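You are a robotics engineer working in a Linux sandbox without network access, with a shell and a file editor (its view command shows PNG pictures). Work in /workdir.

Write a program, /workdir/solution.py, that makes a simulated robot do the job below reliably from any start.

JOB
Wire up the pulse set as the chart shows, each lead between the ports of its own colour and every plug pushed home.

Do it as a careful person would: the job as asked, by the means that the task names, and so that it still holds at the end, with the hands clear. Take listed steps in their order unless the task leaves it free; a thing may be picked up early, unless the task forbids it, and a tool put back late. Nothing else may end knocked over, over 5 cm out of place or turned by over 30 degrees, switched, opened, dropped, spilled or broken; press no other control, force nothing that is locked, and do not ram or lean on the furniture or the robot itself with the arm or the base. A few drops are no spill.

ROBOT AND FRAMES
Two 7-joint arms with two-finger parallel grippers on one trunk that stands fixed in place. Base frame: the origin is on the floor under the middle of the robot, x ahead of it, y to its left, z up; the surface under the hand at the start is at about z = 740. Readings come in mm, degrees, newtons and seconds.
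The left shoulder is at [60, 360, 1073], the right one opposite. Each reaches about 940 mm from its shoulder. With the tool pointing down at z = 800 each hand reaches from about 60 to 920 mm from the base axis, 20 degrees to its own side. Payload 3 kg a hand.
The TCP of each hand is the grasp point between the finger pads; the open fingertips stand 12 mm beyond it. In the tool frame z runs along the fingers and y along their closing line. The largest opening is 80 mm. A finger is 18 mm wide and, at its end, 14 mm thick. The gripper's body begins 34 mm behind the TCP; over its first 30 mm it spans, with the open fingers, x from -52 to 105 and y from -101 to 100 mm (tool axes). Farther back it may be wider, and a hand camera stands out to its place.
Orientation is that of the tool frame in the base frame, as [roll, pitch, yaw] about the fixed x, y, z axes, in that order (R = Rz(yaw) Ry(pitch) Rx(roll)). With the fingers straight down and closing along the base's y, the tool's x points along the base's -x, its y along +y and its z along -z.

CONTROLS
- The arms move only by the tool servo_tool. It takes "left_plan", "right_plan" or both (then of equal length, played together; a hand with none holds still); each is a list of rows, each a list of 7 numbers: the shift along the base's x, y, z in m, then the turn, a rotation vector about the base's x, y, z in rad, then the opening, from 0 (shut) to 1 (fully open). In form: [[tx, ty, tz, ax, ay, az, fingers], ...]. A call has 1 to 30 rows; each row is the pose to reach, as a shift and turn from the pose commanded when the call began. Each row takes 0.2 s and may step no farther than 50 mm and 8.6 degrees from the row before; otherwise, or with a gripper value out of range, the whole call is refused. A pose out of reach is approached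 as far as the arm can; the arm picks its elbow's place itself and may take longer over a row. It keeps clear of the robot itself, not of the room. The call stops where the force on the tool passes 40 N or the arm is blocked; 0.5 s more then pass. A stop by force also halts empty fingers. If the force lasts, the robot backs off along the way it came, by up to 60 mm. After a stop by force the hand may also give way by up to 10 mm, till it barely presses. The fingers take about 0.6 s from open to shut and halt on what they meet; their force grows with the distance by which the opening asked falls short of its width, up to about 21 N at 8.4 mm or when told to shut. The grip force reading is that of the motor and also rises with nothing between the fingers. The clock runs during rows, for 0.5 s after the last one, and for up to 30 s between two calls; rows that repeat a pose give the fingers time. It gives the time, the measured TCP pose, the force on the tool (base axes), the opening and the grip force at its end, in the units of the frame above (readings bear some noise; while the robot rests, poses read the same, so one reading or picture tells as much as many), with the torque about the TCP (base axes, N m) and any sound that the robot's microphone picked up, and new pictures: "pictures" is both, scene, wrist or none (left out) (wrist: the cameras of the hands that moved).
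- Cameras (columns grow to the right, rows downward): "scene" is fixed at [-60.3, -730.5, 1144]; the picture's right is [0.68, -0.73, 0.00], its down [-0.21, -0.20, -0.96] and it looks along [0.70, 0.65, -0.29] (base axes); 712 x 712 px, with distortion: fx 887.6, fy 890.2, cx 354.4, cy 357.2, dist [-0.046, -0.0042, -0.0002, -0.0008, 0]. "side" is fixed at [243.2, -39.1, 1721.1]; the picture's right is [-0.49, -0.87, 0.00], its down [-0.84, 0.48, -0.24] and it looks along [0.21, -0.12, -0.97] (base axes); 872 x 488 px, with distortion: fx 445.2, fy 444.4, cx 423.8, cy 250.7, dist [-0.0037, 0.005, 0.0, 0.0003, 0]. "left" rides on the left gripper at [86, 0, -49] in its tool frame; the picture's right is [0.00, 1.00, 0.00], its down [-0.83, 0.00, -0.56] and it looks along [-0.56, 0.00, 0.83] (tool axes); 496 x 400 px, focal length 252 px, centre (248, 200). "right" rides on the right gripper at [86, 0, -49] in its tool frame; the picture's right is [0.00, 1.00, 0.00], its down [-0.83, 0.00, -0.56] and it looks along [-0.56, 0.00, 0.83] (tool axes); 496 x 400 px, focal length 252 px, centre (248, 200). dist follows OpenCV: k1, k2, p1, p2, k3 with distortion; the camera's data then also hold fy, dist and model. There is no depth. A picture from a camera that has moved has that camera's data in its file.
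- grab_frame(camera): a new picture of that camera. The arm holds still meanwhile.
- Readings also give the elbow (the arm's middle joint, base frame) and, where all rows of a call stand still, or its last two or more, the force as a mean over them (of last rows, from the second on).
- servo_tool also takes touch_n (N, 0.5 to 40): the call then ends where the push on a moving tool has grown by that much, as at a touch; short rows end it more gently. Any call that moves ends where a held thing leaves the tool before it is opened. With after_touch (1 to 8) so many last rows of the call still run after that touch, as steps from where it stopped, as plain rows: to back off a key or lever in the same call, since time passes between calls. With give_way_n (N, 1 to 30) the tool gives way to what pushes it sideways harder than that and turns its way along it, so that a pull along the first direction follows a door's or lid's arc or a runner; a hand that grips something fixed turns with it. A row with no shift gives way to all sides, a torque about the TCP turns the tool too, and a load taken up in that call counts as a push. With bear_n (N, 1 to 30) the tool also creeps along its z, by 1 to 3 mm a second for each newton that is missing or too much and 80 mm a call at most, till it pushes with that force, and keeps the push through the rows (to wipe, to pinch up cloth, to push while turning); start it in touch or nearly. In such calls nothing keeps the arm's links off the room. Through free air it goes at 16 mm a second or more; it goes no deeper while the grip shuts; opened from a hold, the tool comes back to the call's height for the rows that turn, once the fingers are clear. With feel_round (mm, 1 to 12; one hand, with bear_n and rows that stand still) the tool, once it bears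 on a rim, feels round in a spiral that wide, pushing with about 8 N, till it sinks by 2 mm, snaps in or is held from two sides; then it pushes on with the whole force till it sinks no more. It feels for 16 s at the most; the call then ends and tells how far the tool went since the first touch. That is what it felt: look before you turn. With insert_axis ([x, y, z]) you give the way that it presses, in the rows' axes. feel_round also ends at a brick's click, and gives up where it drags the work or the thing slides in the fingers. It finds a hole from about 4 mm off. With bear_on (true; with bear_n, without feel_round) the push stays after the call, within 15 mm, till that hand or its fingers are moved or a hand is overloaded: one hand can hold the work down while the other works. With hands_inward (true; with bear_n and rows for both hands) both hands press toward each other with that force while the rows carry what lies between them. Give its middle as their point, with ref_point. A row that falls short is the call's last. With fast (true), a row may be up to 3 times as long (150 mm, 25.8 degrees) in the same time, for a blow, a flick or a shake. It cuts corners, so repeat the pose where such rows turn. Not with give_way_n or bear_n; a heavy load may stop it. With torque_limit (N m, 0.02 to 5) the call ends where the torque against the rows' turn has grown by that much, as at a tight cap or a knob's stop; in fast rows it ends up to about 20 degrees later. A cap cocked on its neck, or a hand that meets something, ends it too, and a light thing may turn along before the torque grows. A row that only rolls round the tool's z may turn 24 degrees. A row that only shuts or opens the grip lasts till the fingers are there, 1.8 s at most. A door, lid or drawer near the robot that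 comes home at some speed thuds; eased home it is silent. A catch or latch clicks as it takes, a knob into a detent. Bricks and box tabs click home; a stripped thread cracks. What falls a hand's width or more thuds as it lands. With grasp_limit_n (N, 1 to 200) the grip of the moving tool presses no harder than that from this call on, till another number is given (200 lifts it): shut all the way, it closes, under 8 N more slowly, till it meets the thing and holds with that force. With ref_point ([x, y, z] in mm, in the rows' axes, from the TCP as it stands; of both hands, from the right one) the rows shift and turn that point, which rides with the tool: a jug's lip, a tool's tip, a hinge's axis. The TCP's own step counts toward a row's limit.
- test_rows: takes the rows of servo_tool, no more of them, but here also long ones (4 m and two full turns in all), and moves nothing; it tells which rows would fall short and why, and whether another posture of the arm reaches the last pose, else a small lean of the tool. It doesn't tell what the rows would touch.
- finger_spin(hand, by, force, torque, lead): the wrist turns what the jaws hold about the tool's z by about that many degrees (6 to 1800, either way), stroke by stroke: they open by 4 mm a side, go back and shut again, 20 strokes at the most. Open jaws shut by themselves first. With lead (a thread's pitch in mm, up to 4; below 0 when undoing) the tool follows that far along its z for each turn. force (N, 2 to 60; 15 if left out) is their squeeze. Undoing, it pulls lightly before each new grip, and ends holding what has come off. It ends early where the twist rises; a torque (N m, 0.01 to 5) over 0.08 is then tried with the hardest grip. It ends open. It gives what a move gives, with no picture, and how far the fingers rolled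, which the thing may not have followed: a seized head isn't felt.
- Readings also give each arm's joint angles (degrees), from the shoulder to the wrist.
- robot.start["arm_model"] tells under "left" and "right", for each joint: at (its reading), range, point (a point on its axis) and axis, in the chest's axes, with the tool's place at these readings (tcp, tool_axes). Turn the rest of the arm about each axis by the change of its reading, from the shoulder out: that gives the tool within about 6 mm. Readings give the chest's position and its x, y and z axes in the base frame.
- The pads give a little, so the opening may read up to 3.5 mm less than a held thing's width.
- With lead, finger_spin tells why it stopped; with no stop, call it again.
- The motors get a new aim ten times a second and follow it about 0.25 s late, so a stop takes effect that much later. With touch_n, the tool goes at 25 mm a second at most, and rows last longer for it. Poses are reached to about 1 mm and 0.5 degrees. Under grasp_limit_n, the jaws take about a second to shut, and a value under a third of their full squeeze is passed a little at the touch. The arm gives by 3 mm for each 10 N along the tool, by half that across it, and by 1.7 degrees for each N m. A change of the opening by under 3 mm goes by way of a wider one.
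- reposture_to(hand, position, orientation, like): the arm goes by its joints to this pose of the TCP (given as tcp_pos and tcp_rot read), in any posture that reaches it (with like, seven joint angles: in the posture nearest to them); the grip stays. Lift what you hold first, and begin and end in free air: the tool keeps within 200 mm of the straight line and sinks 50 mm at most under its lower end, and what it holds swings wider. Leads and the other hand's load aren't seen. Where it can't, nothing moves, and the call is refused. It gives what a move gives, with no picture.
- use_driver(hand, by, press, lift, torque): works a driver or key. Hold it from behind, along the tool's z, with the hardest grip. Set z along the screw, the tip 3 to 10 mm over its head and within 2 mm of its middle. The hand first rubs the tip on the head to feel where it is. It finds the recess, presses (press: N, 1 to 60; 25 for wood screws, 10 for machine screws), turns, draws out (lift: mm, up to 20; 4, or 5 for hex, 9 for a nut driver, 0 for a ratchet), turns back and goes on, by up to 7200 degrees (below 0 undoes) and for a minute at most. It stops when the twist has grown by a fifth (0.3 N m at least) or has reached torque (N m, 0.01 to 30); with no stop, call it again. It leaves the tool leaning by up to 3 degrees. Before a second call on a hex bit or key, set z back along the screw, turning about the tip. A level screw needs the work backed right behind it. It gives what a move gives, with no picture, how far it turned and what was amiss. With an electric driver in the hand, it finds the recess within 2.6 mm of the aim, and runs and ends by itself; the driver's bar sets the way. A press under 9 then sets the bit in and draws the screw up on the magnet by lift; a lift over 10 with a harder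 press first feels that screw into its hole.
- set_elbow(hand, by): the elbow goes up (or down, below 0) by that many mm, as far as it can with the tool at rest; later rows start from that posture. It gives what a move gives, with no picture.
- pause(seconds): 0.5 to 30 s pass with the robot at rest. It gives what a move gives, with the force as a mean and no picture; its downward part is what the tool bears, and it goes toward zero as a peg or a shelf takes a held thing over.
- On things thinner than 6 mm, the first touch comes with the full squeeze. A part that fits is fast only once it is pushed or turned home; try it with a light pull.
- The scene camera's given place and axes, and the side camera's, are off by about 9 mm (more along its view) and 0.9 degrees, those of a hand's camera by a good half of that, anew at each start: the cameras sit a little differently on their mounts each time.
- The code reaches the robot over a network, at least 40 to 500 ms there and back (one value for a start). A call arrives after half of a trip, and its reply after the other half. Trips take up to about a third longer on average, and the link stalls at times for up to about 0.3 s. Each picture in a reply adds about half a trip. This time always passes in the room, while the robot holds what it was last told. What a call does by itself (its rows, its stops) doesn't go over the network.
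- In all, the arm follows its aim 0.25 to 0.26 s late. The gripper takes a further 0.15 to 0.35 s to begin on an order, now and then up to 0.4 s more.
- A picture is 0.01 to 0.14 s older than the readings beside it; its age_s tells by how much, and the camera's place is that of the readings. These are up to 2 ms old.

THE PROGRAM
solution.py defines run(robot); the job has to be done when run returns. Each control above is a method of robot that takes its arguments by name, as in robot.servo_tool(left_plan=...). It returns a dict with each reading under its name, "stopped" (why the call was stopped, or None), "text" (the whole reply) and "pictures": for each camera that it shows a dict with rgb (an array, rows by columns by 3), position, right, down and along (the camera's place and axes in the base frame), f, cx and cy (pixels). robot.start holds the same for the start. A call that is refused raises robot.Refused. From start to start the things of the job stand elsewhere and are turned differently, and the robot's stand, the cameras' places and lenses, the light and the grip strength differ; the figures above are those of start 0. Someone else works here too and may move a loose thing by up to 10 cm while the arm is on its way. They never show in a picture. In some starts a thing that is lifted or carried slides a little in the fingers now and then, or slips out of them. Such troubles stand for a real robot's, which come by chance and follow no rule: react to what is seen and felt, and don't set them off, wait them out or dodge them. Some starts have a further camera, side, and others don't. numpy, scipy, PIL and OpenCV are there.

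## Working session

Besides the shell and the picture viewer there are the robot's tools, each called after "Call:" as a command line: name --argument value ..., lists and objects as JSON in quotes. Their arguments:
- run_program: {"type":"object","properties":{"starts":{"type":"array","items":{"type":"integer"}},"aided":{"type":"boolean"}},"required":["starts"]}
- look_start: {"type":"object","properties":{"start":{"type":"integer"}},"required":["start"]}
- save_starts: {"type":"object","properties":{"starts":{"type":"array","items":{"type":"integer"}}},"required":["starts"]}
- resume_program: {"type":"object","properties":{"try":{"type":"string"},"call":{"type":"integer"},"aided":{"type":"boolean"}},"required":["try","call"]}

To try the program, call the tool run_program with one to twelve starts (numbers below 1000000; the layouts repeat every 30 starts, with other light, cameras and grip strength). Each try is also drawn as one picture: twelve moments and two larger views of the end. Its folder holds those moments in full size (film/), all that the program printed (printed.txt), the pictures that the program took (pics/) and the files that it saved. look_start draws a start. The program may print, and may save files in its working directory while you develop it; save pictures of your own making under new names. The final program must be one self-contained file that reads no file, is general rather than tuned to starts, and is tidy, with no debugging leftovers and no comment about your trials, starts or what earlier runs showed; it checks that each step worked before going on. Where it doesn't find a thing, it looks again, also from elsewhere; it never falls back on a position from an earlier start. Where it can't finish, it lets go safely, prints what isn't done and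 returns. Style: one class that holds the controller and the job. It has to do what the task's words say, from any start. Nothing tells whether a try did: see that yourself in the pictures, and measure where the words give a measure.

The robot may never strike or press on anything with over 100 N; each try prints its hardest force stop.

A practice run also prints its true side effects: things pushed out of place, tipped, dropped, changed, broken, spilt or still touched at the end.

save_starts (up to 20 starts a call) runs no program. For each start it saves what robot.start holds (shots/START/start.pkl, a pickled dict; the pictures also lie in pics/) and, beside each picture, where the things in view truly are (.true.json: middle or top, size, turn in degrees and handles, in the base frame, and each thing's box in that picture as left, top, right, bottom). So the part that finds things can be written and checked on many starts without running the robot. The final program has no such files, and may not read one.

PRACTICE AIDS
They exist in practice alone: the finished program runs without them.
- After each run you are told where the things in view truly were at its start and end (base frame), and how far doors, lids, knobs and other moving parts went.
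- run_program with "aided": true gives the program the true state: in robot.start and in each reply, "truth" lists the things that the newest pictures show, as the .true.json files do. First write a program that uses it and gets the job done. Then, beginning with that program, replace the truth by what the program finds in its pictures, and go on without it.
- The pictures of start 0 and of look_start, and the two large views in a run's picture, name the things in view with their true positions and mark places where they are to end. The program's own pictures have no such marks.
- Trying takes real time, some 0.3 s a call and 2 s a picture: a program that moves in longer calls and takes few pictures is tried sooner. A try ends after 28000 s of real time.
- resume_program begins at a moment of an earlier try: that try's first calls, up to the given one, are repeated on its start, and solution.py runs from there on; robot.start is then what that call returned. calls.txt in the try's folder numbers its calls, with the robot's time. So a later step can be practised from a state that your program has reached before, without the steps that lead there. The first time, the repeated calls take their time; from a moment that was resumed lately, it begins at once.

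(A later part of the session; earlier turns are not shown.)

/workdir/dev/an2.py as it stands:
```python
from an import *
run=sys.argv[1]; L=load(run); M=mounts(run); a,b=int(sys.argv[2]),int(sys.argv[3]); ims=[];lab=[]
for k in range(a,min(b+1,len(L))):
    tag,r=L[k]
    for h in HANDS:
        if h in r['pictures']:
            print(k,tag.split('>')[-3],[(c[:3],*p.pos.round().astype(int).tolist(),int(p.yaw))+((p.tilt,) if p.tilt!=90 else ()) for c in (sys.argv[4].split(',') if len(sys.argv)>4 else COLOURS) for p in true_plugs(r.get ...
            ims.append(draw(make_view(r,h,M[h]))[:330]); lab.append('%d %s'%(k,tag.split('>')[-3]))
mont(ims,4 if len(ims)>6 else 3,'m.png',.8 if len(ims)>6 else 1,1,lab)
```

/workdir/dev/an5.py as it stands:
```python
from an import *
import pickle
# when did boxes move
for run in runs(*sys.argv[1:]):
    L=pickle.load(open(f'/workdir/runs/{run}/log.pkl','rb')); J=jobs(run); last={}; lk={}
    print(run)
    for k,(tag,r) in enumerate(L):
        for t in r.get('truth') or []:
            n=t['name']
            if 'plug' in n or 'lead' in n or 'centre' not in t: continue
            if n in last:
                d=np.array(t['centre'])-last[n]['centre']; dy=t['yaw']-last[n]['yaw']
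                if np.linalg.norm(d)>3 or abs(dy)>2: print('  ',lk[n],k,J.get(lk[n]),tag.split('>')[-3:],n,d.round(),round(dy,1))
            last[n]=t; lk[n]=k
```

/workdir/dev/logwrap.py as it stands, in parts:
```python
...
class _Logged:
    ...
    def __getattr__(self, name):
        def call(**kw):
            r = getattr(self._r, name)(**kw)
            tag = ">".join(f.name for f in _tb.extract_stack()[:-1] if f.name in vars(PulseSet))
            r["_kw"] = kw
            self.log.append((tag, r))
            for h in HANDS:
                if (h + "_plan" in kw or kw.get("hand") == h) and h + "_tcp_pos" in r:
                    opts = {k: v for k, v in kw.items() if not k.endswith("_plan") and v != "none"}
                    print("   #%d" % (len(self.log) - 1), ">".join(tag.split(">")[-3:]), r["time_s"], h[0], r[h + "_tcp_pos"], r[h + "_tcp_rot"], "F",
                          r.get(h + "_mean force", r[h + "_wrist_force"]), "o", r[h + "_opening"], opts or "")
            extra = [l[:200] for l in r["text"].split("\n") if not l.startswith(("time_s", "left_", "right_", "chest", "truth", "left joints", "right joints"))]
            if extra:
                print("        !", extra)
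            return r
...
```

```bash
cd /workdir/dev; for r in 0 7; do grep -n -B4 -A2 'passed\|40 N\|force on the tool pass\|limit' ../runs/030_start$r/printed.txt | cut -c1-210; done; OMP_NUM_THREADS=1 python3 an5.py 030_start8 | head -14
```

```text
307-PUSH 10.5 [ 19.59   1.39 -11.16] sunk 1.3 
308-   #193 push_home>move>move 517.9 r [635.0, -140.8, 775.2] [179.5, -19.3, -177.7] F [-15.44, -0.8, 17.46] o 12.6 {'bear_n': 11.5}
309-PUSH 11.5 [ 22.09   2.35 -11.11] sunk -0.4 
310-   #194 push_home>move>move 519.9 r [637.0, -140.0, 775.7] [179.2, -20.1, -177.8] F [-3.6, 0.5, 4.0] o 12.6 {'bear_n': 12.5}
311:        ! ['stops so far: 1, the hardest at 40 N', 'stopped in row 8 (right hand): the force on the tool passed its limit at 40 N (the readings are from after the stop); the commanded pose is now the measur
312-PUSH 12.5 [ 23.82   3.15 -10.88] sunk -1.0 
313-orange lead, controller end: the plug did not click
314-RESULT ('orange', 'controller') the plug did not click
315-   #195 back_out>move>move 525.4 r [600.5, -140.5, 765.0] [179.3, -19.7, -177.8] F [2.4, 0.5, 4.6] o 12.6 {'bear_n': 6}
316:        ! ['stops so far: 1, the hardest at 40 N']
317-   #196 rise>move>move 527.0 r [598.7, -139.7, 820.0] [179.2, -20.2, -177.8] F [0.3, -0.1, 0.0] o 12.6 
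318:        ! ['stops so far: 1, the hardest at 40 N']
319-   #197 put_down>move>move 528.6 r [556.1, -144.6, 819.4] [-180.0, 4.1, -179.3] F [0.9, 0.3, -0.2] o 12.6 
320:        ! ['stops so far: 1, the hardest at 40 N']
321-   #198 put_down>move>move 531.8 r [555.0, -143.6, 764.8] [-180.0, 4.0, -179.3] F [0.6, 0.8, 0.4] o 12.6 {'touch_n': 3}
322:        ! ['stops so far: 1, the hardest at 40 N']
323-   #199 put_down>move>move 533.0 r [555.0, -143.6, 764.1] [-180.0, 4.0, -179.3] F [0.1, -0.3, 1.3] o 12.6 {'touch_n': 2}
324:        ! ['stops so far: 1, the hardest at 40 N', "stopped in row 3 (right hand): the force on the tool changed by as much as was asked; the commanded pose now lies on the row's line, as far along as the t
325-   #200 rise>move>move 534.6 r [555.0, -143.2, 820.3] [-180.0, 4.0, -179.3] F [0.4, 0.5, -0.6] o 12.6 
326:        ! ['stops so far: 1, the hardest at 40 N']
327-   #201 put_down>move>move 535.8 r [529.3, -121.8, 820.3] [-180.0, 4.1, -179.3] F [0.7, 0.3, 0.3] o 12.6 
328:        ! ['stops so far: 1, the hardest at 40 N']
329-   #202 put_down>move>move 539.2 r [532.4, -122.5, 764.1] [-180.0, 4.0, -179.3] F [0.2, -0.4, 0.8] o 12.6 {'touch_n': 3}
330:        ! ['stops so far: 1, the hardest at 40 N', "stopped in row 13 (right hand): the force on the tool changed by as much as was asked; the commanded pose now lies on the row's line, as far along as the 
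331-   #203 rise>move>move 540.9 r [531.6, -122.5, 820.4] [-180.0, 4.1, -179.3] F [0.4, -0.3, -0.9] o 12.6 
332:        ! ['stops so far: 1, the hardest at 40 N']
333-   #204 put_down>move>move 542.3 r [532.3, -167.9, 818.1] [-180.0, 4.1, -179.3] F [-0.8, -0.6, -0.9] o 12.6 
334:        ! ['stops so far: 1, the hardest at 40 N']
335-   #205 put_down>move>move 545.3 r [529.4, -163.5, 766.2] [-180.0, 4.1, -179.3] F [0.7, 0.0, 0.6] o 12.6 {'touch_n': 3}
336:        ! ['stops so far: 1, the hardest at 40 N']
337-   #206 put_down>move>move 546.8 r [530.5, -164.1, 764.6] [-180.0, 4.0, -179.3] F [0.4, 0.2, 1.7] o 12.6 {'touch_n': 2}
338:        ! ['stops so far: 1, the hardest at 40 N', "stopped in row 5 (right hand): the force on the tool changed by as much as was asked; the commanded pose now lies on the row's line, as far along as the t
339-   #207 rise>move>move 548.5 r [532.3, -164.0, 819.0] [-180.0, 4.1, -179.3] F [-0.4, 0.6, 0.4] o 12.6 
340:        ! ['stops so far: 1, the hardest at 40 N']
341-   #208 put_down>move>move 549.7 r [504.1, -145.1, 819.8] [-180.0, 4.1, -179.3] F [0.8, -0.2, -0.7] o 12.6 
342:        ! ['stops so far: 1, the hardest at 40 N']
343-   #209 put_down>move>move 552.9 r [505.2, -143.0, 765.3] [-180.0, 4.0, -179.3] F [-0.5, 0.1, 1.2] o 12.6 {'touch_n': 3}
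344:        ! ['stops so far: 1, the hardest at 40 N']
345-   #210 put_down>move>move 554.3 r [505.2, -142.8, 764.2] [-180.0, 4.0, -179.3] F [-1.4, -0.4, 0.3] o 12.6 {'touch_n': 2}
346:        ! ['stops so far: 1, the hardest at 40 N', "stopped in row 4 (right hand): the force on the tool changed by as much as was asked; the commanded pose now lies on the row's line, as far along as the t
347-   #211 let_go>move>move 555.6 r [504.8, -143.6, 764.0] [-180.0, 4.0, -179.3] F [-0.01, -0.13, -0.07] o 24.4 
348:        ! ['stops so far: 1, the hardest at 40 N']
349-   #212 rise>move>move 558.2 r [504.2, -142.1, 888.5] [-180.0, 4.0, -179.3] F [0.4, 0.0, -0.1] o 24.4 
350:        ! ['stops so far: 1, the hardest at 40 N']
351-   #213 look>move>move 560.2 r [578.7, -250.4, 889.3] [180.0, -8.0, -179.7] F [0.07, -0.79, -0.22] o 79.9 {'pictures': 'wrist'}
352:        ! ['stops so far: 1, the hardest at 40 N']
353-STOCK {'bla': [(562, 35, 4, 0.53)], 'blu': [(462, -95, -10, 0.63), (711, 212, -160, 0.34), (718, 90, 174, 0.33)], 'ora': [(507, -142, 0, 0.62), (609, -354, 14, 0.51)]} 8
354-CONNECT ('blue', 'controller') right [462. -95. 746.] -10 [649. -93. 766.] 6
355-   #214 look>move>move 568.7 r [464.1, -50.0, 822.2] [-180.0, -0.1, 170.0] F [-0.34, 0.4, 0.01] o 24.6 {'pictures': 'wrist'}
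356:        ! ['stops so far: 1, the hardest at 40 N']
357-   #215 pick>move>move 570.3 r [462.0, -95.6, 820.1] [179.8, 3.6, 170.9] F [0.8, -0.3, -0.3] o 24.6 
358:        ! ['stops so far: 1, the hardest at 40 N']
359-   #216 look>move>move 572.7 r [467.9, -95.8, 788.2] [179.8, 3.6, 170.9] F [0.03, 0.12, 0.01] o 24.6 {'pictures': 'wrist', 'touch_n': 4}
360:        ! ['stops so far: 1, the hardest at 40 N']
361-PLUG [462.6 -94.9 746.5] -9.7 0.63 0.63 0.62 dz 0.7 pitch -0.7
362-   #217 pinch>move>move 575.6 r [464.7, -95.5, 763.1] [-179.8, 4.0, 170.5] F [0.2, -0.4, 0.3] o 24.6 {'touch_n': 4}
363:        ! ['stops so far: 1, the hardest at 40 N']
364-   #218 pinch>move>move 577.4 r [466.4, -94.8, 757.1] [-179.9, 4.0, 170.4] F [0.0, 0.3, 0.4] o 24.6 {'touch_n': 4}
365:        ! ['stops so far: 1, the hardest at 40 N']
366-   #219 pinch>move>move 578.9 r [466.3, -94.9, 757.1] [179.7, 4.3, 170.4] F [-0.06, -0.05, 0.11] o 12.6 
367:        ! ['stops so far: 1, the hardest at 40 N']
368-   #220 look>move>move 580.1 r [466.3, -94.9, 757.1] [179.7, 4.3, 170.4] F [-0.02, 0.03, -0.01] o 12.6 {'pictures': 'wrist'}
369:        ! ['stops so far: 1, the hardest at 40 N']
370-HELD [ 4.4 -0.  10.3] [ 3.58  0.11 10.35] 0.64
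371-   #221 rise>move>move 582.0 r [466.2, -95.0, 820.2] [179.7, 4.3, 170.4] F [0.1, -0.4, 0.1] o 12.6 
372:        ! ['stops so far: 1, the hardest at 40 N']
373-   #222 look>move>move 584.7 r [611.9, -57.2, 823.2] [-179.7, 0.2, -174.0] F [0.51, -0.05, -0.32] o 12.6 {'pictures': 'wrist'}
374:        ! ['stops so far: 1, the hardest at 40 N']
375-   #223 line_up>move>move 587.8 r [596.1, -101.6, 816.5] [179.9, 3.5, -172.4] F [0.5, -0.2, -1.2] o 12.6 
376:        ! ['stops so far: 1, the hardest at 40 N']
377-   #224 look>move>move 590.4 r [596.4, -101.1, 776.8] [-180.0, 4.2, -172.4] F [-0.21, -0.05, -0.21] o 12.6 {'pictures': 'wrist', 'touch_n': 4}
378:        ! ['stops so far: 1, the hardest at 40 N']
379-RING [1.5 0.2 0. ] (array([1.28, 0.13, 0.  ]), 7.4, 1.0)
380-   #225 look>move>move 592.1 r [609.4, -100.3, 776.5] [-179.9, 4.2, -172.4] F [0.09, 0.06, 0.11] o 12.6 {'pictures': 'wrist', 'touch_n': 4}
381:        ! ['stops so far: 1, the hardest at 40 N']
382-RING [ 1.6 -0.3  0. ] (array([-0.15, -0.18,  0.  ]), 7.2, 0.69)
383-   #226 line_up>move>move 593.7 r [614.7, -98.9, 776.5] [-179.9, 4.1, -172.9] F [-0.3, 0.1, -0.6] o 12.5 
384:        ! ['stops so far: 1, the hardest at 40 N']
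385-GAP [-10.85  -0.17  -0.03]
386-   #227 line_up>move>move 594.9 r [618.8, -98.1, 775.6] [179.6, 3.8, -172.5] F [0.2, 0.6, 0.5] o 12.5 
387:        ! ['stops so far: 1, the hardest at 40 N']
388-GAP [-6.74  0.4  -1.07]
389-   #228 line_up>move>move 596.1 r [619.4, -97.3, 776.8] [-179.9, 4.1, -172.9] F [0.0, -0.7, -0.4] o 12.5 
390:        ! ['stops so far: 1, the hardest at 40 N']
391-GAP [-5.99  0.83  0.27]
392-   #229 line_up>move>move 597.4 r [622.0, -97.7, 777.3] [-179.9, 4.1, -172.9] F [1.0, -0.1, -0.8] o 12.5 
393:        ! ['stops so far: 1, the hardest at 40 N']
394-GAP [-3.46  0.1   0.77]
395-   #230 line_up>move>move 598.4 r [623.4, -97.6, 776.3] [-179.9, 4.1, -172.9] F [-0.3, 1.0, -0.4] o 12.5 
396:        ! ['stops so far: 1, the hardest at 40 N']
397-GAP [-2.06  0.03 -0.23]
398-   #231 push_home>move>move 600.4 r [628.0, -97.1, 776.5] [179.9, 3.3, -172.4] F [-2.8, 0.9, -1.4] o 12.5 
399:        ! ['stops so far: 1, the hardest at 40 N']
400-ENTER [ 2.42  0.21 -0.4 ]
401-   #232 push_home>move>move 603.2 r [632.2, -96.5, 777.0] [179.8, 2.2, -172.5] F [-5.55, 1.82, 3.47] o 12.5 {'bear_n': 4.0}
402:        ! ['stops so far: 1, the hardest at 40 N']
403-PUSH 4.0 [ 6.45  0.25 -0.39] sunk -0.5 
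404-   #233 push_home>move>move 606.0 r [636.2, -95.9, 776.9] [-179.9, 2.0, -172.6] F [-8.04, -0.51, 5.51] o 12.5 {'bear_n': 6.0}
405:        ! ['stops so far: 1, the hardest at 40 N']
406-PUSH 6.0 [10.45  0.24 -0.58] sunk -0.4 
407-   #234 push_home>move>move 608.9 r [637.8, -95.9, 777.1] [179.9, 1.4, -172.5] F [-11.02, 0.34, 7.19] o 12.5 {'bear_n': 7.5}
408:        ! ['heard: snap', 'stops so far: 1, the hardest at 40 N']
409-PUSH 7.5 [11.92  0.12 -0.65] sunk -0.7 SNAP
410-   #235 push_home>move>move 611.5 r [641.6, -95.0, 776.0] [179.9, 1.5, -172.7] F [-10.84, -0.7, 7.91] o 12.5 {'bear_n': 8.5}
411:        ! ['stops so far: 1, the hardest at 40 N']
412-   #236 plug_in>move>move 613.1 r [641.7, -95.1, 776.1] [180.0, 1.2, -172.5] F [-4.8, 3.2, 1.7] o 12.5 
413:        ! ['stops so far: 1, the hardest at 40 N']
414-   #237 let_go>move>move 615.0 r [641.7, -95.1, 776.2] [179.9, 1.2, -172.6] F [-0.46, 0.13, 0.12] o 24.3 
415:        ! ['stops so far: 1, the hardest at 40 N']
416-   #238 rise>move>move 617.4 r [643.4, -98.1, 888.8] [179.9, 1.2, -172.6] F [0.8, -0.1, -0.1] o 24.3 
417:        ! ['stops so far: 1, the hardest at 40 N']
418-RESULT ('blue', 'controller') ok
419-RESULT INJECT drop_line
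420-CONNECT ('orange', 'box') right [ 609. -354.  746.] 14 [ 635. -399.  766.] -4
421-   #239 look>move>move 620.0 r [590.7, -311.1, 821.0] [-179.8, -0.3, -165.7] F [0.08, -0.4, 0.06] o 24.3 {'pictures': 'wrist'}
422:        ! ['stops so far: 1, the hardest at 40 N']
423-   #240 pick>move>move 622.0 r [606.9, -355.2, 819.6] [179.7, 4.1, -170.2] F [0.6, 0.4, 0.2] o 24.3 
424:        ! ['stops so far: 1, the hardest at 40 N']
425-   #241 look>move>move 624.4 r [610.5, -353.2, 788.3] [179.7, 4.1, -170.2] F [0.04, 0.02, 0.3] o 24.3 {'pictures': 'wrist', 'touch_n': 4}
426:        ! ['stops so far: 1, the hardest at 40 N']
427-PLUG [ 608.1 -355.1  746.5] 9.7 0.58 0.63 0.66 dz 3.8 pitch 3.0
428-   #242 pinch>move>move 627.5 r [612.5, -355.1, 762.3] [-179.9, 4.3, -170.7] F [-0.1, 0.2, -0.4] o 24.3 {'touch_n': 4}
429:        ! ['stops so far: 1, the hardest at 40 N']
430-   #243 pinch>move>move 629.1 r [611.3, -354.8, 757.1] [180.0, 3.6, -170.1] F [-1.1, -1.0, 0.7] o 24.3 {'touch_n': 4}
431:        ! ['stops so far: 1, the hardest at 40 N']
432-   #244 pinch>move>move 630.5 r [611.3, -354.8, 757.2] [180.0, 3.6, -170.1] F [0.0, -0.13, -0.07] o 12.1 
433:        ! ['stops so far: 1, the hardest at 40 N']
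434-   #245 look>move>move 631.8 r [611.3, -354.8, 757.2] [180.0, 3.6, -170.1] F [-0.13, 0.27, 0.22] o 12.1 {'pictures': 'wrist'}
435:        ! ['stops so far: 1, the hardest at 40 N']
436-HELD [ 3.84  0.   10.48] [ 2.41 -0.12 10.58] 0.57
437-   #246 rise>move>move 633.7 r [611.0, -354.0, 821.3] [180.0, 3.6, -170.1] F [-0.2, 0.5, 0.2] o 12.1 
438:        ! ['stops so far: 1, the hardest at 40 N']
439-   #247 look>move>move 635.3 r [603.5, -356.7, 819.6] [-179.9, -0.1, 176.0] F [-0.28, 0.19, -0.08] o 12.1 {'pictures': 'wrist'}
440:        ! ['stops so far: 1, the hardest at 40 N']
441-   #248 line_up>move>move 638.1 r [582.6, -395.1, 819.3] [-179.9, 4.1, 175.7] F [0.5, -1.0, -0.8] o 12.1 
442:        ! ['stops so far: 1, the hardest at 40 N']
443-   #249 look>move>move 640.9 r [578.9, -395.9, 776.9] [-179.9, 4.1, 175.7] F [0.25, -0.13, -0.12] o 12.1 {'pictures': 'wrist', 'touch_n': 4}
444:        ! ['stops so far: 1, the hardest at 40 N']
445-RING [ 1.5 -0.1  0. ] (array([1.09, 0.31, 0.  ]), -4.3, 0.98)
446-   #250 look>move>move 642.7 r [592.4, -395.9, 775.3] [-179.9, 4.1, 175.7] F [0.07, 0.02, 0.03] o 12.1 {'pictures': 'wrist', 'touch_n': 4}
447:        ! ['stops so far: 1, the hardest at 40 N']
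448-RING [ 0.7 -0.1  0. ] (array([-0.6 ,  0.05,  0.  ]), -4.4, 0.88)
449-   #251 line_up>move>move 644.2 r [597.5, -395.5, 777.6] [179.7, 3.8, 175.6] F [0.0, 0.5, 0.2] o 12.1 
450:        ! ['stops so far: 1, the hardest at 40 N']
451-GAP [-11.44   0.51   0.78]
452-   #252 line_up>move>move 645.6 r [601.9, -396.5, 776.6] [-179.9, 4.2, 175.7] F [-0.1, 0.2, -0.5] o 12.1 
453:        ! ['stops so far: 1, the hardest at 40 N']
454-GAP [-6.9  -0.19 -0.03]
455-   #253 line_up>move>move 646.9 r [603.7, -398.0, 775.9] [179.7, 3.8, 175.1] F [-0.5, -0.9, -0.3] o 12.1 
456:        ! ['stops so far: 1, the hardest at 40 N']
457-GAP [-5.06 -1.74 -0.92]
458-   #254 line_up>move>move 648.1 r [607.1, -395.0, 777.3] [-179.8, 4.2, 175.8] F [0.2, 1.0, 0.2] o 12.1 
459:        ! ['stops so far: 1, the hardest at 40 N']
460-GAP [-1.83  1.73  0.67]
461-   #255 line_up>move>move 649.1 r [606.4, -397.5, 777.3] [179.8, 3.9, 175.8] F [-0.7, -0.2, 0.1] o 12.1 
462:        ! ['stops so far: 1, the hardest at 40 N']
463-GAP [-2.39 -0.72  0.53]
464-   #256 line_up>move>move 650.1 r [605.8, -396.1, 777.2] [-179.8, 4.2, 175.3] F [0.3, 0.0, 0.2] o 12.1 
465:        ! ['stops so far: 1, the hardest at 40 N']
466-GAP [-3.04  0.3   0.57]
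467-   #257 drop>move>move 652.0 r [605.8, -396.2, 777.2] [-179.8, 4.2, 175.3] F [-0.16, 0.16, -0.17] o 22.2 
468:        ! ['stops so far: 1, the hardest at 40 N']
469-   #258 drop>move>move 653.4 r [605.8, -396.2, 777.2] [-179.8, 4.2, 175.3] F [-0.28, -0.16, 0.1] o 0.0 
470:        ! ['stops so far: 1, the hardest at 40 N']
471-   #259 push_home>move>move 655.6 r [612.7, -396.3, 774.9] [179.8, 3.8, 175.8] F [-0.5, 0.1, 0.2] o 0.0 
472:        ! ['stops so far: 1, the hardest at 40 N']
473-ENTER [ 3.78  0.96 -1.92]
474-   #260 push_home>move>move 658.4 r [616.1, -396.7, 765.3] [-180.0, 0.1, 175.8] F [-1.43, 0.02, 4.59] o 0.0 {'bear_n': 4.0}
475:        ! ['stops so far: 1, the hardest at 40 N']
476-PUSH 4.0 [  6.45   0.77 -13.26] sunk 11.3 
477-orange lead, box end: the plug is not in the fingers
478-RESULT ('orange', 'box') the plug is not in the fingers
479-   #261 let_go>move>move 660.3 r [615.9, -396.6, 765.3] [-180.0, 0.1, 175.8] F [0.16, -0.08, 0.07] o 23.8 
480:        ! ['stops so far: 1, the hardest at 40 N']
481-   #262 rise>move>move 662.9 r [615.8, -397.0, 889.0] [-180.0, 0.1, 175.8] F [0.7, -0.1, -0.9] o 23.8 
482:        ! ['stops so far: 1, the hardest at 40 N']
483-   #263 look>move>move 665.1 r [567.7, -249.0, 889.7] [-179.9, -8.2, 179.9] F [-0.27, 0.39, 0.06] o 79.7 {'pictures': 'wrist'}
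484:        ! ['stops so far: 1, the hardest at 40 N']
485-STOCK {'bla': [(562, 35, 4, 0.53)], 'ora': [(507, -142, 1, 0.63), (604, -396, -3, 0.6)]} 8
< truncated lines 180-1123 >
...put_down>move>move 1015.8 r [584.1, -239.6, 760.9] [-179.9, 3.8, -173.6] F [0.1, -0.1, 0.9] o 12.5 {'touch_n': 2}
863:        ! ['stops so far: 1, the hardest at 40 N', "stopped in row 6 (right hand): the force on the tool changed by as much as was asked; the commanded pose now lies on the row's line, as far along as the t
864-   #419 let_go>move>move 1017.2 r [584.1, -239.7, 760.9] [-179.9, 3.8, -173.6] F [0.11, 0.18, 0.11] o 24.2 
865:        ! ['stops so far: 1, the hardest at 40 N']
866-   #420 rise>move>move 1019.9 r [584.7, -238.8, 890.3] [-179.9, 3.8, -173.6] F [0.4, 0.3, -0.5] o 24.2 
867:        ! ['stops so far: 1, the hardest at 40 N']
868-   #421 look>move>move 1021.4 r [580.8, -243.7, 889.9] [179.8, -8.0, -180.0] F [-0.17, 0.03, 0.1] o 79.6 {'pictures': 'wrist'}
869:        ! ['stops so far: 1, the hardest at 40 N']
870-STOCK {'gre': [(588, -241, -20, 0.58)]} 8
871-CONNECT ('green', 'box') right [ 588. -241.  746.] -20 [ 727. -224.  766.] 6
872-   #422 look>move>move 1027.9 r [597.8, -198.1, 818.9] [-179.8, 0.0, 160.0] F [-0.01, 0.13, -0.14] o 24.6 {'pictures': 'wrist'}
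873:        ! ['stops so far: 1, the hardest at 40 N']
874-   #423 pick>move>move 1029.9 r [586.0, -241.6, 821.5] [-179.9, 4.1, 159.7] F [0.2, 0.6, -0.1] o 24.6 
875:        ! ['stops so far: 1, the hardest at 40 N']
876-   #424 look>move>move 1032.4 r [592.2, -241.2, 789.1] [-179.9, 4.1, 159.7] F [0.13, 0.25, 0.19] o 24.6 {'pictures': 'wrist', 'touch_n': 4}
877:        ! ['stops so far: 1, the hardest at 40 N']
878-PLUG [ 587.6 -241.5  746.5] -20.3 0.71 0.71 0.72 dz -0.3 pitch -0.7
879-   #425 pinch>move>move 1035.4 r [591.0, -243.0, 762.6] [-179.9, 4.1, 159.7] F [0.2, -0.2, 0.2] o 24.6 {'touch_n': 4}
880:        ! ['stops so far: 1, the hardest at 40 N']
881-   #426 pinch>move>move 1037.1 r [591.0, -242.7, 756.2] [-179.9, 4.1, 159.7] F [0.6, 0.6, -0.8] o 24.6 {'touch_n': 4}
882:        ! ['stops so far: 1, the hardest at 40 N']
883-   #427 pinch>move>move 1038.6 r [591.0, -242.9, 756.2] [179.6, 4.1, 159.7] F [0.12, 0.25, 0.27] o 12.1 
884:        ! ['stops so far: 1, the hardest at 40 N']
885-   #428 look>move>move 1039.9 r [591.0, -242.9, 756.2] [179.6, 4.1, 159.7] F [0.07, 0.03, 0.2] o 12.1 {'pictures': 'wrist'}
886:        ! ['stops so far: 1, the hardest at 40 N']
887-HELD [4.41 0.   9.41] [ 4.81 -0.37  9.38] 0.67
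888-   #429 rise>move>move 1042.0 r [590.1, -242.8, 821.4] [179.7, 4.1, 159.7] F [0.1, -0.4, -0.9] o 12.1 
889:        ! ['stops so far: 1, the hardest at 40 N']
890-   #430 look>move>move 1044.3 r [697.5, -269.1, 819.3] [-179.8, -0.2, -173.7] F [0.19, -0.19, -0.3] o 12.1 {'pictures': 'wrist'}
891:        ! ['stops so far: 1, the hardest at 40 N']
892-   #431 line_up>move>move 1047.4 r [674.4, -230.4, 820.6] [179.9, 4.0, -173.0] F [-0.1, 0.1, 0.1] o 12.1 
893:        ! ['stops so far: 1, the hardest at 40 N']
894-   #432 look>move>move 1050.3 r [674.8, -230.4, 774.7] [179.9, 3.9, -173.0] F [0.47, 0.08, -0.36] o 12.1 {'pictures': 'wrist', 'touch_n': 4}
895:        ! ['stops so far: 1, the hardest at 40 N']
896-RING [0. 0. 0.] (array([-0.5 , -0.17,  0.  ]), 6.8, 0.9)
897-   #433 look>move>move 1052.2 r [685.0, -229.7, 775.0] [179.9, 4.0, -173.5] F [0.14, -0.17, -0.35] o 12.1 {'pictures': 'wrist', 'touch_n': 4}
898:        ! ['stops so far: 1, the hardest at 40 N']
899-RING [1.4 0.7 0. ] (array([0.45, 0.16, 0.  ]), 6.8, 0.83)
900-   #434 line_up>move>move 1054.0 r [691.7, -228.6, 776.2] [179.9, 4.0, -173.5] F [-0.6, 0.2, 0.4] o 12.1 
901:        ! ['stops so far: 1, the hardest at 40 N']
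902-GAP [-10.92   0.08   0.51]
903-   #435 line_up>move>move 1055.3 r [695.8, -228.3, 776.0] [-179.7, 3.7, -173.0] F [0.3, -0.1, 0.3] o 12.1 
904:        ! ['stops so far: 1, the hardest at 40 N']
905-GAP [-6.86  0.03  0.18]
906-   #436 line_up>move>move 1056.6 r [698.2, -228.2, 776.1] [-179.9, 4.4, -173.0] F [0.5, 0.1, 0.4] o 12.1 
907:        ! ['stops so far: 1, the hardest at 40 N']
908-GAP [-4.35 -0.11  0.58]
909-   #437 line_up>move>move 1057.7 r [700.0, -228.4, 775.5] [179.9, 4.0, -173.0] F [0.7, 0.2, 0.6] o 12.1 
910:        ! ['stops so far: 1, the hardest at 40 N']
911-GAP [-2.65 -0.48 -0.19]
912-   #438 line_up>move>move 1058.8 r [700.3, -227.9, 775.5] [179.9, 4.0, -173.5] F [-0.3, -1.1, 0.4] o 12.1 
913:        ! ['stops so far: 1, the hardest at 40 N']
914-GAP [-2.3  -0.24 -0.19]
915-   #439 push_home>move>move 1060.9 r [705.1, -227.3, 775.7] [179.9, 4.0, -173.2] F [-1.6, -1.0, 2.0] o 12.1 
916:        ! ['stops so far: 1, the hardest at 40 N']
917-ENTER [ 2.54 -0.08  0.01]
918-   #440 push_home>move>move 1063.8 r [708.8, -226.7, 776.3] [-179.9, 2.8, -173.1] F [-3.7, -2.91, 4.12] o 12.1 {'bear_n': 4.0}
919:        ! ['stops so far: 1, the hardest at 40 N']
920-PUSH 4.0 [6.08 0.08 0.09] sunk -0.7 
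921-   #441 push_home>move>move 1066.7 r [712.3, -225.8, 776.2] [-179.7, 2.3, -173.2] F [-5.85, -2.17, 5.81] o 12.1 {'bear_n': 6.0}
922:        ! ['stops so far: 1, the hardest at 40 N']
923-PUSH 6.0 [ 9.57  0.47 -0.23] sunk -0.6 
924-   #442 push_home>move>move 1069.6 r [715.4, -225.1, 775.7] [-179.8, 2.4, -173.1] F [-6.99, -1.33, 7.16] o 12.1 {'bear_n': 7.5}
925:        ! ['stops so far: 1, the hardest at 40 N']
926-PUSH 7.5 [12.75  0.86 -0.68] sunk -0.1 
927-   #443 push_home>move>move 1072.5 r [718.9, -224.6, 775.1] [180.0, 1.3, -173.1] F [-6.73, -1.17, 8.11] o 12.1 {'bear_n': 8.5}
928:        ! ['stops so far: 1, the hardest at 40 N']
929-PUSH 8.5 [16.08  0.99 -1.75] sunk 0.4 
930-   #444 push_home>move>move 1075.4 r [721.7, -224.3, 774.8] [179.9, -1.2, -173.2] F [-9.07, -0.16, 9.58] o 12.1 {'bear_n': 9.5}
931:        ! ['heard: snap', 'stops so far: 1, the hardest at 40 N']
932-PUSH 9.5 [18.4   0.93 -3.11] sunk 0.5 SNAP
933-   #445 push_home>move>move 1077.9 r [724.8, -224.1, 774.0] [180.0, -1.1, -173.3] F [-8.75, -1.49, 11.0] o 12.1 {'bear_n': 10.5}
934:        ! ['stops so far: 1, the hardest at 40 N']
935-   #446 plug_in>move>move 1079.6 r [724.8, -224.0, 774.1] [180.0, -1.3, -173.3] F [-1.7, -0.2, 2.5] o 12.1 
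936:        ! ['stops so far: 1, the hardest at 40 N']
937-   #447 let_go>move>move 1081.0 r [724.9, -224.1, 773.2] [180.0, -1.3, -173.3] F [-0.39, -0.35, 0.66] o 24.1 
938:        ! ['stops so far: 1, the hardest at 40 N']
939-   #448 rise>move>move 1083.5 r [724.3, -224.4, 889.3] [180.0, -1.3, -173.3] F [0.7, -0.4, -0.4] o 24.1 
940:        ! ['stops so far: 1, the hardest at 40 N']
941-RESULT ('green', 'box') ok
942-   #449 look>move>move 1085.8 r [628.6, -102.0, 892.0] [-179.9, -8.0, 160.4] F [0.04, 0.16, -0.14] o 80.1 {'pictures': 'wrist'}
943:        ! ['stops so far: 1, the hardest at 40 N']
944-STOCK {} 8
945-   #450 look>move>move 1093.5 r [626.6, -288.9, 889.7] [-179.9, -8.0, 160.0] F [0.2, -0.22, -0.28] o 80.1 {'pictures': 'wrist'}
946:        ! ['stops so far: 1, the hardest at 40 N']
947-STOCK {} 8
948-   #451 look>move>move 1100.6 r [535.6, -99.2, 888.3] [-179.9, -8.0, 160.0] F [-0.15, 0.47, -0.24] o 80.1 {'pictures': 'wrist'}
949:        ! ['stops so far: 1, the hardest at 40 N']
950-STOCK {} 8
951-   #452 look>move>move 1107.8 r [533.7, -291.0, 890.2] [179.9, -8.0, 159.6] F [-0.33, -0.64, 0.1] o 80.1 {'pictures': 'wrist'}
952:        ! ['stops so far: 1, the hardest at 40 N']
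953-STOCK {} 8
954-   #453 look>move>move 1114.9 r [683.3, -96.4, 888.9] [179.9, -8.2, 160.1] F [1.03, 0.33, -0.21] o 80.1 {'pictures': 'wrist'}
955:        ! ['stops so far: 1, the hardest at 40 N']
956-STOCK {} 8
957-   #454 look>move>move 1121.4 r [683.9, -293.0, 892.3] [179.8, -8.2, 160.1] F [0.09, -0.48, -0.22] o 80.1 {'pictures': 'wrist'}
958:        ! ['stops so far: 1, the hardest at 40 N']
959-STOCK {} 8
960-   #455 look>move>move 1128.6 r [591.4, 21.7, 889.7] [-179.9, -7.8, 159.9] F [0.08, 0.55, -0.17] o 80.1 {'pictures': 'wrist'}
961:        ! ['stops so far: 1, the hardest at 40 N']
962-STOCK {'bla': [(640, 92, 2, 0.62)]} 8
963-   #456 park>move>move 1138.1 r [420.8, -482.4, 959.4] [-179.9, 0.2, -180.0] F [0.9, -0.1, -0.1] o 80.1 
964:        ! ['stops so far: 1, the hardest at 40 N']
965-CONNECT ('black', 'box') left [640.  92. 746.] 2 [665.  89. 766.] -2
966-   #457 look>move>move 1142.2 l [633.9, 137.2, 820.3] [180.0, 0.0, -177.6] F [0.31, -0.23, 0.01] o 24.1 {'pictures': 'wrist'}
967:        ! ['stops so far: 1, the hardest at 40 N']
968-   #458 pick>move>move 1146.6 l [638.2, 92.2, 820.0] [-179.7, 3.8, -177.1] F [0.7, 0.0, 0.5] o 24.1 
969:        ! ['stops so far: 1, the hardest at 40 N']
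970-   #459 look>move>move 1149.0 l [642.4, 92.0, 789.0] [179.8, 4.1, -177.2] F [0.18, -0.14, -0.5] o 24.1 {'pictures': 'wrist', 'touch_n': 4}
971:        ! ['stops so far: 1, the hardest at 40 N']
972-PLUG [639.7  91.8 746.5] 1.9 0.58 0.60 0.64 dz -0.8 pitch -1.6
973-   #460 pinch>move>move 1152.1 l [642.0, 92.3, 763.4] [-179.7, 3.8, -178.1] F [-0.8, 0.0, -1.1] o 24.1 {'touch_n': 4}
974:        ! ['stops so far: 1, the hardest at 40 N']
975-   #461 pinch>move>move 1154.0 l [643.7, 90.9, 757.1] [179.8, 4.0, -178.1] F [-0.5, 0.0, 0.3] o 24.1 {'touch_n': 4}
976:        ! ['stops so far: 1, the hardest at 40 N']
977-   #462 pinch>move>move 1155.5 l [643.7, 90.9, 757.0] [179.8, 4.0, -178.1] F [0.1, -0.07, 0.01] o 12.2 
978:        ! ['stops so far: 1, the hardest at 40 N']
979-   #463 look>move>move 1156.8 l [643.7, 90.9, 757.1] [179.8, 4.0, -178.1] F [-0.1, 0.17, 0.12] o 12.2 {'pictures': 'wrist'}
980:        ! ['stops so far: 1, the hardest at 40 N']
981-HELD [ 4.65  0.   10.3 ] [ 4.48  0.16 10.32] 0.46
982-   #464 rise>move>move 1158.8 l [644.8, 91.8, 818.2] [179.8, 4.0, -178.1] F [0.8, -0.7, 0.0] o 12.2 
983:        ! ['stops so far: 1, the hardest at 40 N']
984-   #465 look>move>move 1160.5 l [630.1, 131.3, 820.4] [-180.0, 0.1, 177.9] F [-0.16, 0.06, -0.47] o 12.2 {'pictures': 'wrist'}
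985:        ! ['stops so far: 1, the hardest at 40 N']
986-   #466 line_up>move>move 1163.7 l [616.1, 90.6, 820.6] [-179.8, 3.8, 177.4] F [-0.1, -0.7, 0.4] o 12.2 
987:        ! ['stops so far: 1, the hardest at 40 N']
988-   #467 look>move>move 1166.6 l [616.8, 90.1, 776.8] [179.8, 4.4, 177.4] F [0.24, -0.07, -0.08] o 12.2 {'pictures': 'wrist', 'touch_n': 4}
989:        ! ['stops so far: 1, the hardest at 40 N']
990-RING [0. 0. 0.] (array([-0.45, -0.01,  0.  ]), -2.3, 0.96)
991-   #468 look>move>move 1168.2 l [626.5, 90.7, 776.4] [-179.9, 3.8, 177.8] F [0.08, 0.02, -0.06] o 12.2 {'pictures': 'wrist', 'touch_n': 4}
992:        ! ['stops so far: 1, the hardest at 40 N']
993-RING [0.8 0.5 0. ] (array([0.09, 0.19, 0.  ]), -2.3, 0.62)
994-   #469 line_up>move>move 1170.1 l [632.0, 90.0, 776.2] [-179.9, 3.7, 177.8] F [-0.3, -0.3, 0.2] o 12.2 
995:        ! ['stops so far: 1, the hardest at 40 N']
996-GAP [-11.78  -0.33  -0.51]
997-   #470 line_up>move>move 1171.6 l [637.0, 89.8, 777.3] [179.8, 4.4, 177.8] F [-0.7, 0.7, -1.0] o 12.2 
998:        ! ['stops so far: 1, the hardest at 40 N']
999-GAP [-6.65 -0.26  0.85]
1000-   #471 line_up>move>move 1172.9 l [638.9, 90.0, 776.5] [-179.9, 3.8, 177.8] F [-0.5, -0.1, 0.0] o 12.2 
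1001:        ! ['stops so far: 1, the hardest at 40 N']
1002-GAP [-4.87 -0.05 -0.18]
1003-   #472 line_up>move>move 1174.0 l [641.5, 90.1, 776.5] [-179.9, 3.8, 177.8] F [-0.2, -0.5, 0.1] o 12.2 
1004:        ! ['stops so far: 1, the hardest at 40 N']
1005-GAP [-2.27  0.16 -0.18]
1006-   #473 push_home>move>move 1176.1 l [646.2, 89.8, 775.9] [179.9, 4.0, 177.4] F [-2.9, -0.5, -1.5] o 12.2 
1007:        ! ['stops so far: 1, the hardest at 40 N']
1008-ENTER [ 2.47 -0.06 -0.7 ]
1009-   #474 push_home>move>move 1179.0 l [649.7, 89.7, 776.8] [-179.9, 1.5, 177.6] F [-6.32, 0.67, 3.37] o 12.2 {'bear_n': 4.0}
1010:        ! ['stops so far: 1, the hardest at 40 N']
1011-PUSH 4.0 [ 5.49  0.02 -0.72] sunk -0.4 
1012-   #475 push_home>move>move 1181.9 l [653.2, 89.4, 776.7] [179.9, 0.9, 177.6] F [-6.71, 1.09, 5.81] o 12.2 {'bear_n': 6.0}
1013:        ! ['heard: snap', 'stops so far: 1, the hardest at 40 N']
1014-PUSH 6.0 [ 8.88 -0.1  -1.04] sunk -0.3 SNAP
1015-   #476 push_home>move>move 1184.4 l [654.9, 89.0, 776.2] [179.8, 0.8, 177.7] F [-9.73, 1.94, 6.84] o 12.2 {'bear_n': 7.0}
1016:        ! ['stops so far: 1, the hardest at 40 N']
1017-   #477 plug_in>move>move 1185.9 l [654.9, 89.1, 776.2] [179.9, 0.8, 177.6] F [-2.5, -1.9, 0.8] o 12.2 
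1018:        ! ['stops so far: 1, the hardest at 40 N']
1019-   #478 let_go>move>move 1187.2 l [655.4, 89.9, 775.3] [179.9, 0.8, 177.6] F [-0.68, -0.29, 0.63] o 24.3 
1020:        ! ['stops so far: 1, the hardest at 40 N']
1021-   #479 rise>move>move 1189.7 l [654.3, 90.1, 889.6] [179.9, 0.8, 177.6] F [-0.8, 0.1, 0.6] o 24.3 
1022:        ! ['stops so far: 1, the hardest at 40 N']
1023-RESULT ('black', 'box') ok
1024-   #480 look>move>move 1191.1 l [600.3, 96.2, 889.3] [-179.8, -8.1, 179.8] F [-0.38, 0.28, -0.12] o 79.9 {'pictures': 'wrist'}
1025:        ! ['stops so far: 1, the hardest at 40 N']
1026-STOCK {} 8
1027-   #481 park>move>move 1196.9 l [421.6, 480.2, 960.3] [179.8, -0.1, 179.9] F [0.7, -1.3, 0.2] o 79.9 
1028:        ! ['stops so far: 1, the hardest at 40 N']
1029-   #482 look>move>move 1201.2 r [611.9, -63.1, 889.7] [179.9, -8.1, -179.9] F [0.3, 0.48, 0.19] o 80.1 {'pictures': 'wrist'}
1030:        ! ['stops so far: 1, the hardest at 40 N']
1031-STOCK {} 8
1032-   #483 look>move>move 1205.3 r [627.4, -233.5, 890.5] [179.8, -8.0, -179.9] F [-0.19, -0.71, 0.03] o 80.1 {'pictures': 'wrist'}
1033:        ! ['stops so far: 1, the hardest at 40 N']
1034-STOCK {} 8
1035-   #484 park>move>move 1210.0 r [419.5, -476.9, 959.5] [-179.8, -0.1, 179.9] F [-0.2, 0.3, 0.4] o 80.1 
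1036:        ! ['stops so far: 1, the hardest at 40 N']
1037-END 8 8
1038-        ! ['taken']
030_start8
   255 256 (('blue', 'box'), 'left') ['push_home', 'move', 'move'] blue palm pad [4. 1. 0.] 0.0
   285 286 (('blue', 'controller'), 'left') ['line_up', 'move', 'move'] pulse controller [-2. 12.  0.] -10.0
   285 286 (('blue', 'controller'), 'left') ['line_up', 'move', 'move'] tone speaker [0. 6. 0.] -16.0
   287 288 (('blue', 'controller'), 'left') ['rise', 'move', 'move'] tone speaker [0. 1. 0.] -3.0
   292 293 (('blue', 'controller'), 'left') ['rise', 'move', 'move'] pulse controller [-1.  3.  4.] -4.0
   292 293 (('blue', 'controller'), 'left') ['rise', 'move', 'move'] tone speaker [ 0. 13.  5.] -20.0
   293 294 (('blue', 'controller'), 'left') ['look', 'move', 'move'] pulse controller [8. 0. 9.] -1.0
   293 294 (('blue', 'controller'), 'left') ['look', 'move', 'move'] tone speaker [0. 6. 0.] -7.0
   294 295 (('blue', 'controller'), 'left') ['park', 'move', 'move'] tone speaker [-318.  478.   12.] 302.0
   294 296 (('blue', 'controller'), 'left') ['look', 'move', 'move'] battery pack [ 1. 31.  0.] -12.0
   294 381 (('blue', 'controller'), 'left') ['look', 'move', 'move'] blue palm pad [-1.  0.  0.] -3.0
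   294 381 (('blue', 'controller'), 'left') ['look', 'move', 'move'] pulse controller [-199.  310.   -4.] 257.0
   380 383 (('orange', 'controller'), 'right') ['look', 'move', 'move'] tone speaker [ -3.   8. -10.] 3.0
```

View /workdir/runs/030_start8/film.png

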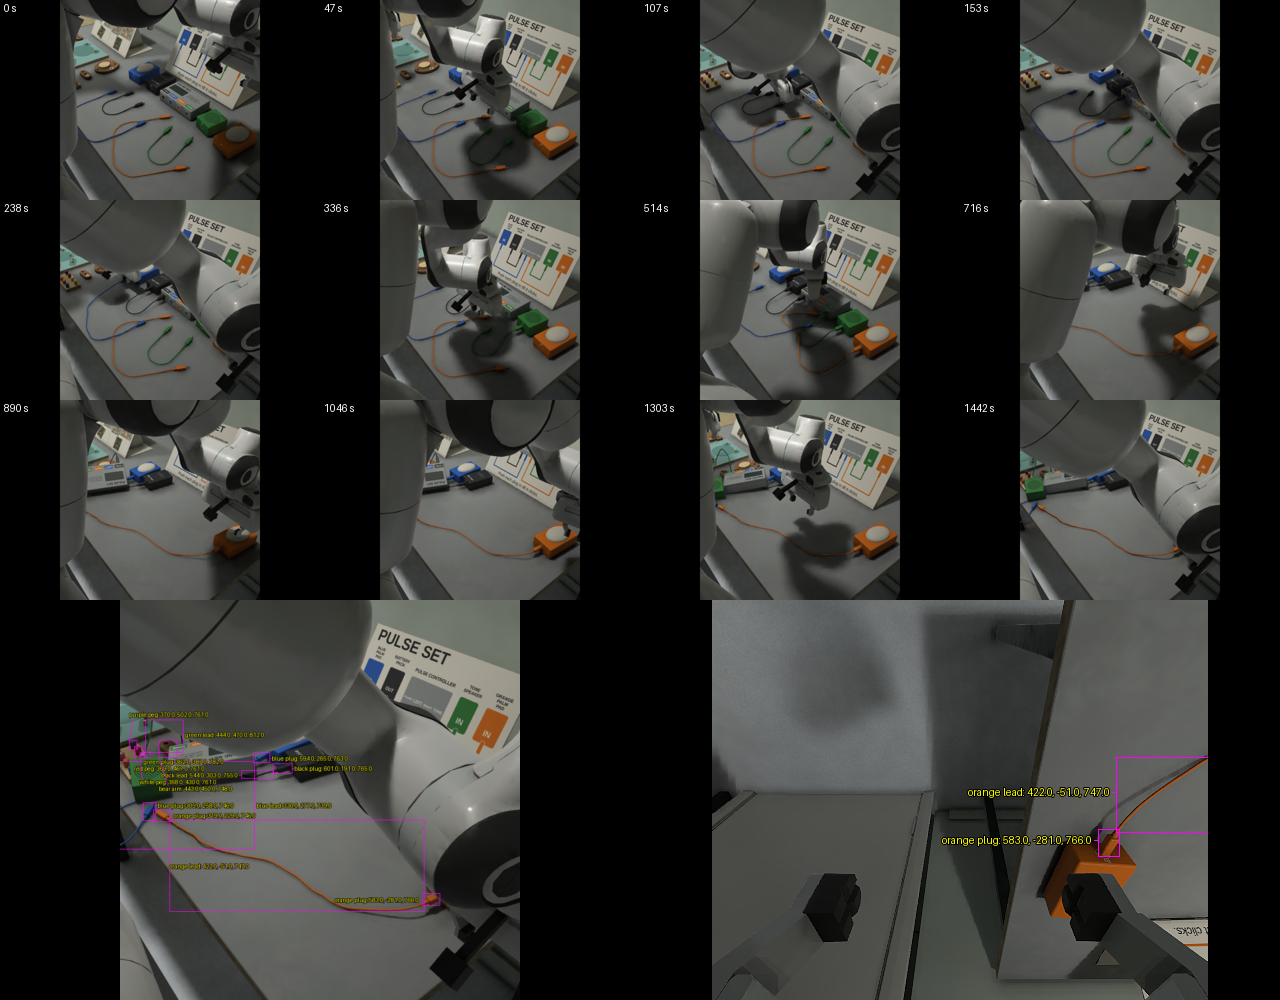

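```bash
cd /workdir/dev; sed -i 's/"right joints"))/"right joints", "stops so far"))/' logwrap.py; awk '/#276 /,/#297 /' ../runs/030_start8/printed.txt | grep -v '^GAP' | cut -c1-170; OMP_NUM_THREADS=1 python3 an2.py 030_start8 272 296 blue | cut -c1-200
```

```text
   #276 look>move>move 634.7 l [615.9, 72.3, 891.0] [-179.9, -7.8, 179.7] F [0.23, 0.36, 0.12] o 80.0 {'pictures': 'wrist'}
STOCK {'blu': [(534, -79, -26, 0.75), (677, 219, 172, 0.35)], 'ora': [(579, -52, -40, 0.78)]} 8
CONNECT ('blue', 'controller') left [534. -79. 746.] -26 [622.   9. 766.] 1
   #277 look>move>move 639.9 l [549.2, -37.0, 817.7] [179.9, 0.1, 154.6] F [-0.04, -0.3, -0.39] o 24.4 {'pictures': 'wrist'}
   #278 pick>move>move 641.6 l [532.7, -79.1, 820.3] [179.9, 3.7, 154.6] F [0.0, 0.8, 0.2] o 24.5 
   #279 look>move>move 644.0 l [536.5, -78.6, 790.3] [-180.0, 3.7, 154.7] F [-0.04, 0.05, -0.05] o 24.5 {'pictures': 'wrist', 'touch_n': 4}
PLUG [533.  -78.4 746.5] -25.4 0.62 0.62 0.50 dz 0.1 pitch 0.9
   #280 pinch>move>move 647.0 l [535.7, -79.6, 762.9] [180.0, 4.1, 154.7] F [-0.1, -0.2, -0.5] o 24.5 {'touch_n': 4}
   #281 pinch>move>move 648.6 l [536.3, -81.5, 757.2] [180.0, 4.1, 154.7] F [-0.2, 0.4, 0.4] o 24.5 {'touch_n': 4}
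   #282 pinch>move>move 650.0 l [536.5, -81.4, 757.0] [180.0, 4.1, 154.7] F [0.12, 0.13, 0.14] o 12.5 
   #283 look>move>move 651.1 l [536.4, -81.5, 757.0] [180.0, 4.1, 154.7] F [0.65, 0.48, 0.32] o 12.5 {'pictures': 'wrist'}
HELD [ 5.13  0.   10.16] [ 5.21  0.52 10.15] 0.22
   #284 rise>move>move 653.0 l [536.7, -81.0, 820.7] [-179.9, 4.1, 154.7] F [-0.1, -0.6, -0.3] o 12.4 
   #285 look>move>move 654.8 l [589.8, -31.1, 820.3] [180.0, -0.1, -178.9] F [-1.0, -1.47, -1.18] o 12.4 {'pictures': 'wrist'}
   #286 line_up>move>move 657.3 l [567.9, 8.3, 819.5] [-179.9, 4.0, -179.8] F [-0.5, -3.3, -1.6] o 12.4 
   #287 look>move>move 660.0 l [569.5, 9.1, 775.8] [180.0, 4.0, -179.7] F [0.22, -0.4, -0.02] o 12.4 {'pictures': 'wrist', 'touch_n': 4}
RING [7.5 8.  0. ] (array([9.48, 8.1 , 0.  ]), 0.4, 0.31)
blue lead, controller end: the port is not clear in front of the plug
RESULT ('blue', 'controller') the port is not clear in front of the plug
   #288 rise>move>move 661.5 l [569.5, 10.2, 820.2] [180.0, 4.0, -179.7] F [-1.2, -1.2, -1.2] o 12.4 
   #289 put_down>move>move 662.7 l [545.9, 7.5, 820.5] [180.0, 4.0, -179.7] F [1.2, 0.1, -0.3] o 12.4 
   #290 put_down>move>move 665.8 l [546.3, 9.6, 763.2] [180.0, 4.0, -179.7] F [-0.2, -0.7, -0.8] o 12.4 {'touch_n': 3}
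   #291 put_down>move>move 667.8 l [545.9, 7.6, 757.7] [180.0, 4.0, -179.7] F [-0.6, 0.4, -0.2] o 12.4 {'touch_n': 2}
   #292 let_go>move>move 669.0 l [545.9, 7.6, 757.7] [180.0, 4.0, -179.7] F [0.08, 0.21, 0.04] o 24.3 
   #293 rise>move>move 671.5 l [547.4, 7.0, 888.6] [179.9, 4.0, -179.6] F [1.3, -2.1, -5.0] o 24.8 
   #294 look>move>move 673.3 l [613.2, 67.6, 890.1] [179.8, -8.2, 179.9] F [-1.67, -3.87, -3.98] o 80.1 {'pictures': 'wrist'}
STOCK {'blu': [(542, 7, 3, 0.75), (677, 219, 172, 0.35)], 'ora': [(576, -53, -39, 0.78)]} 8
RESULT INJECT drop_enter
   #295 park>move>move 680.4 l [420.5, 482.0, 961.6] [179.9, 0.0, -179.6] F [0.5, -1.6, -5.0] o 80.1 
CONNECT ('orange', 'controller') right [576. -53. 746.] -39 [623. -37. 766.] 1
   #296 look>move>move 685.0 r [601.7, -16.5, 817.7] [179.8, 0.1, 140.9] F [0.44, 0.34, -0.17] o 24.0 {'pictures': 'wrist'}
   #297 look>move>move 686.7 r [543.9, -84.5, 821.2] [180.0, 0.2, 140.5] F [-0.06, -0.28, 0.22] o 24.0 {'pictures': 'wrist'}
273 look [('blu', 534, -80, 746, -26), ('blu', 594, 261, 766, 4)]
276 look [('blu', 534, -80, 746, -26), ('blu', 594, 261, 766, 4)]
277 look [('blu', 534, -80, 746, -26), ('blu', 594, 261, 766, 4)]
279 look [('blu', 534, -80, 746, -26), ('blu', 594, 261, 766, 4)]
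283 look [('blu', 534, -81, 747, -25), ('blu', 594, 261, 766, 4)]
285 look [('blu', 586, -31, 810, 1, 86), ('blu', 594, 261, 766, 4)]
287 look [('blu', 566, 9, 765, 1), ('blu', 594, 261, 766, 4)]
294 look [('blu', 543, 7, 747, 2), ('blu', 594, 261, 766, 4)]
296 look [('blu', 303, 257, 746, 44), ('blu', 593, 266, 765, -2, 92)]
```

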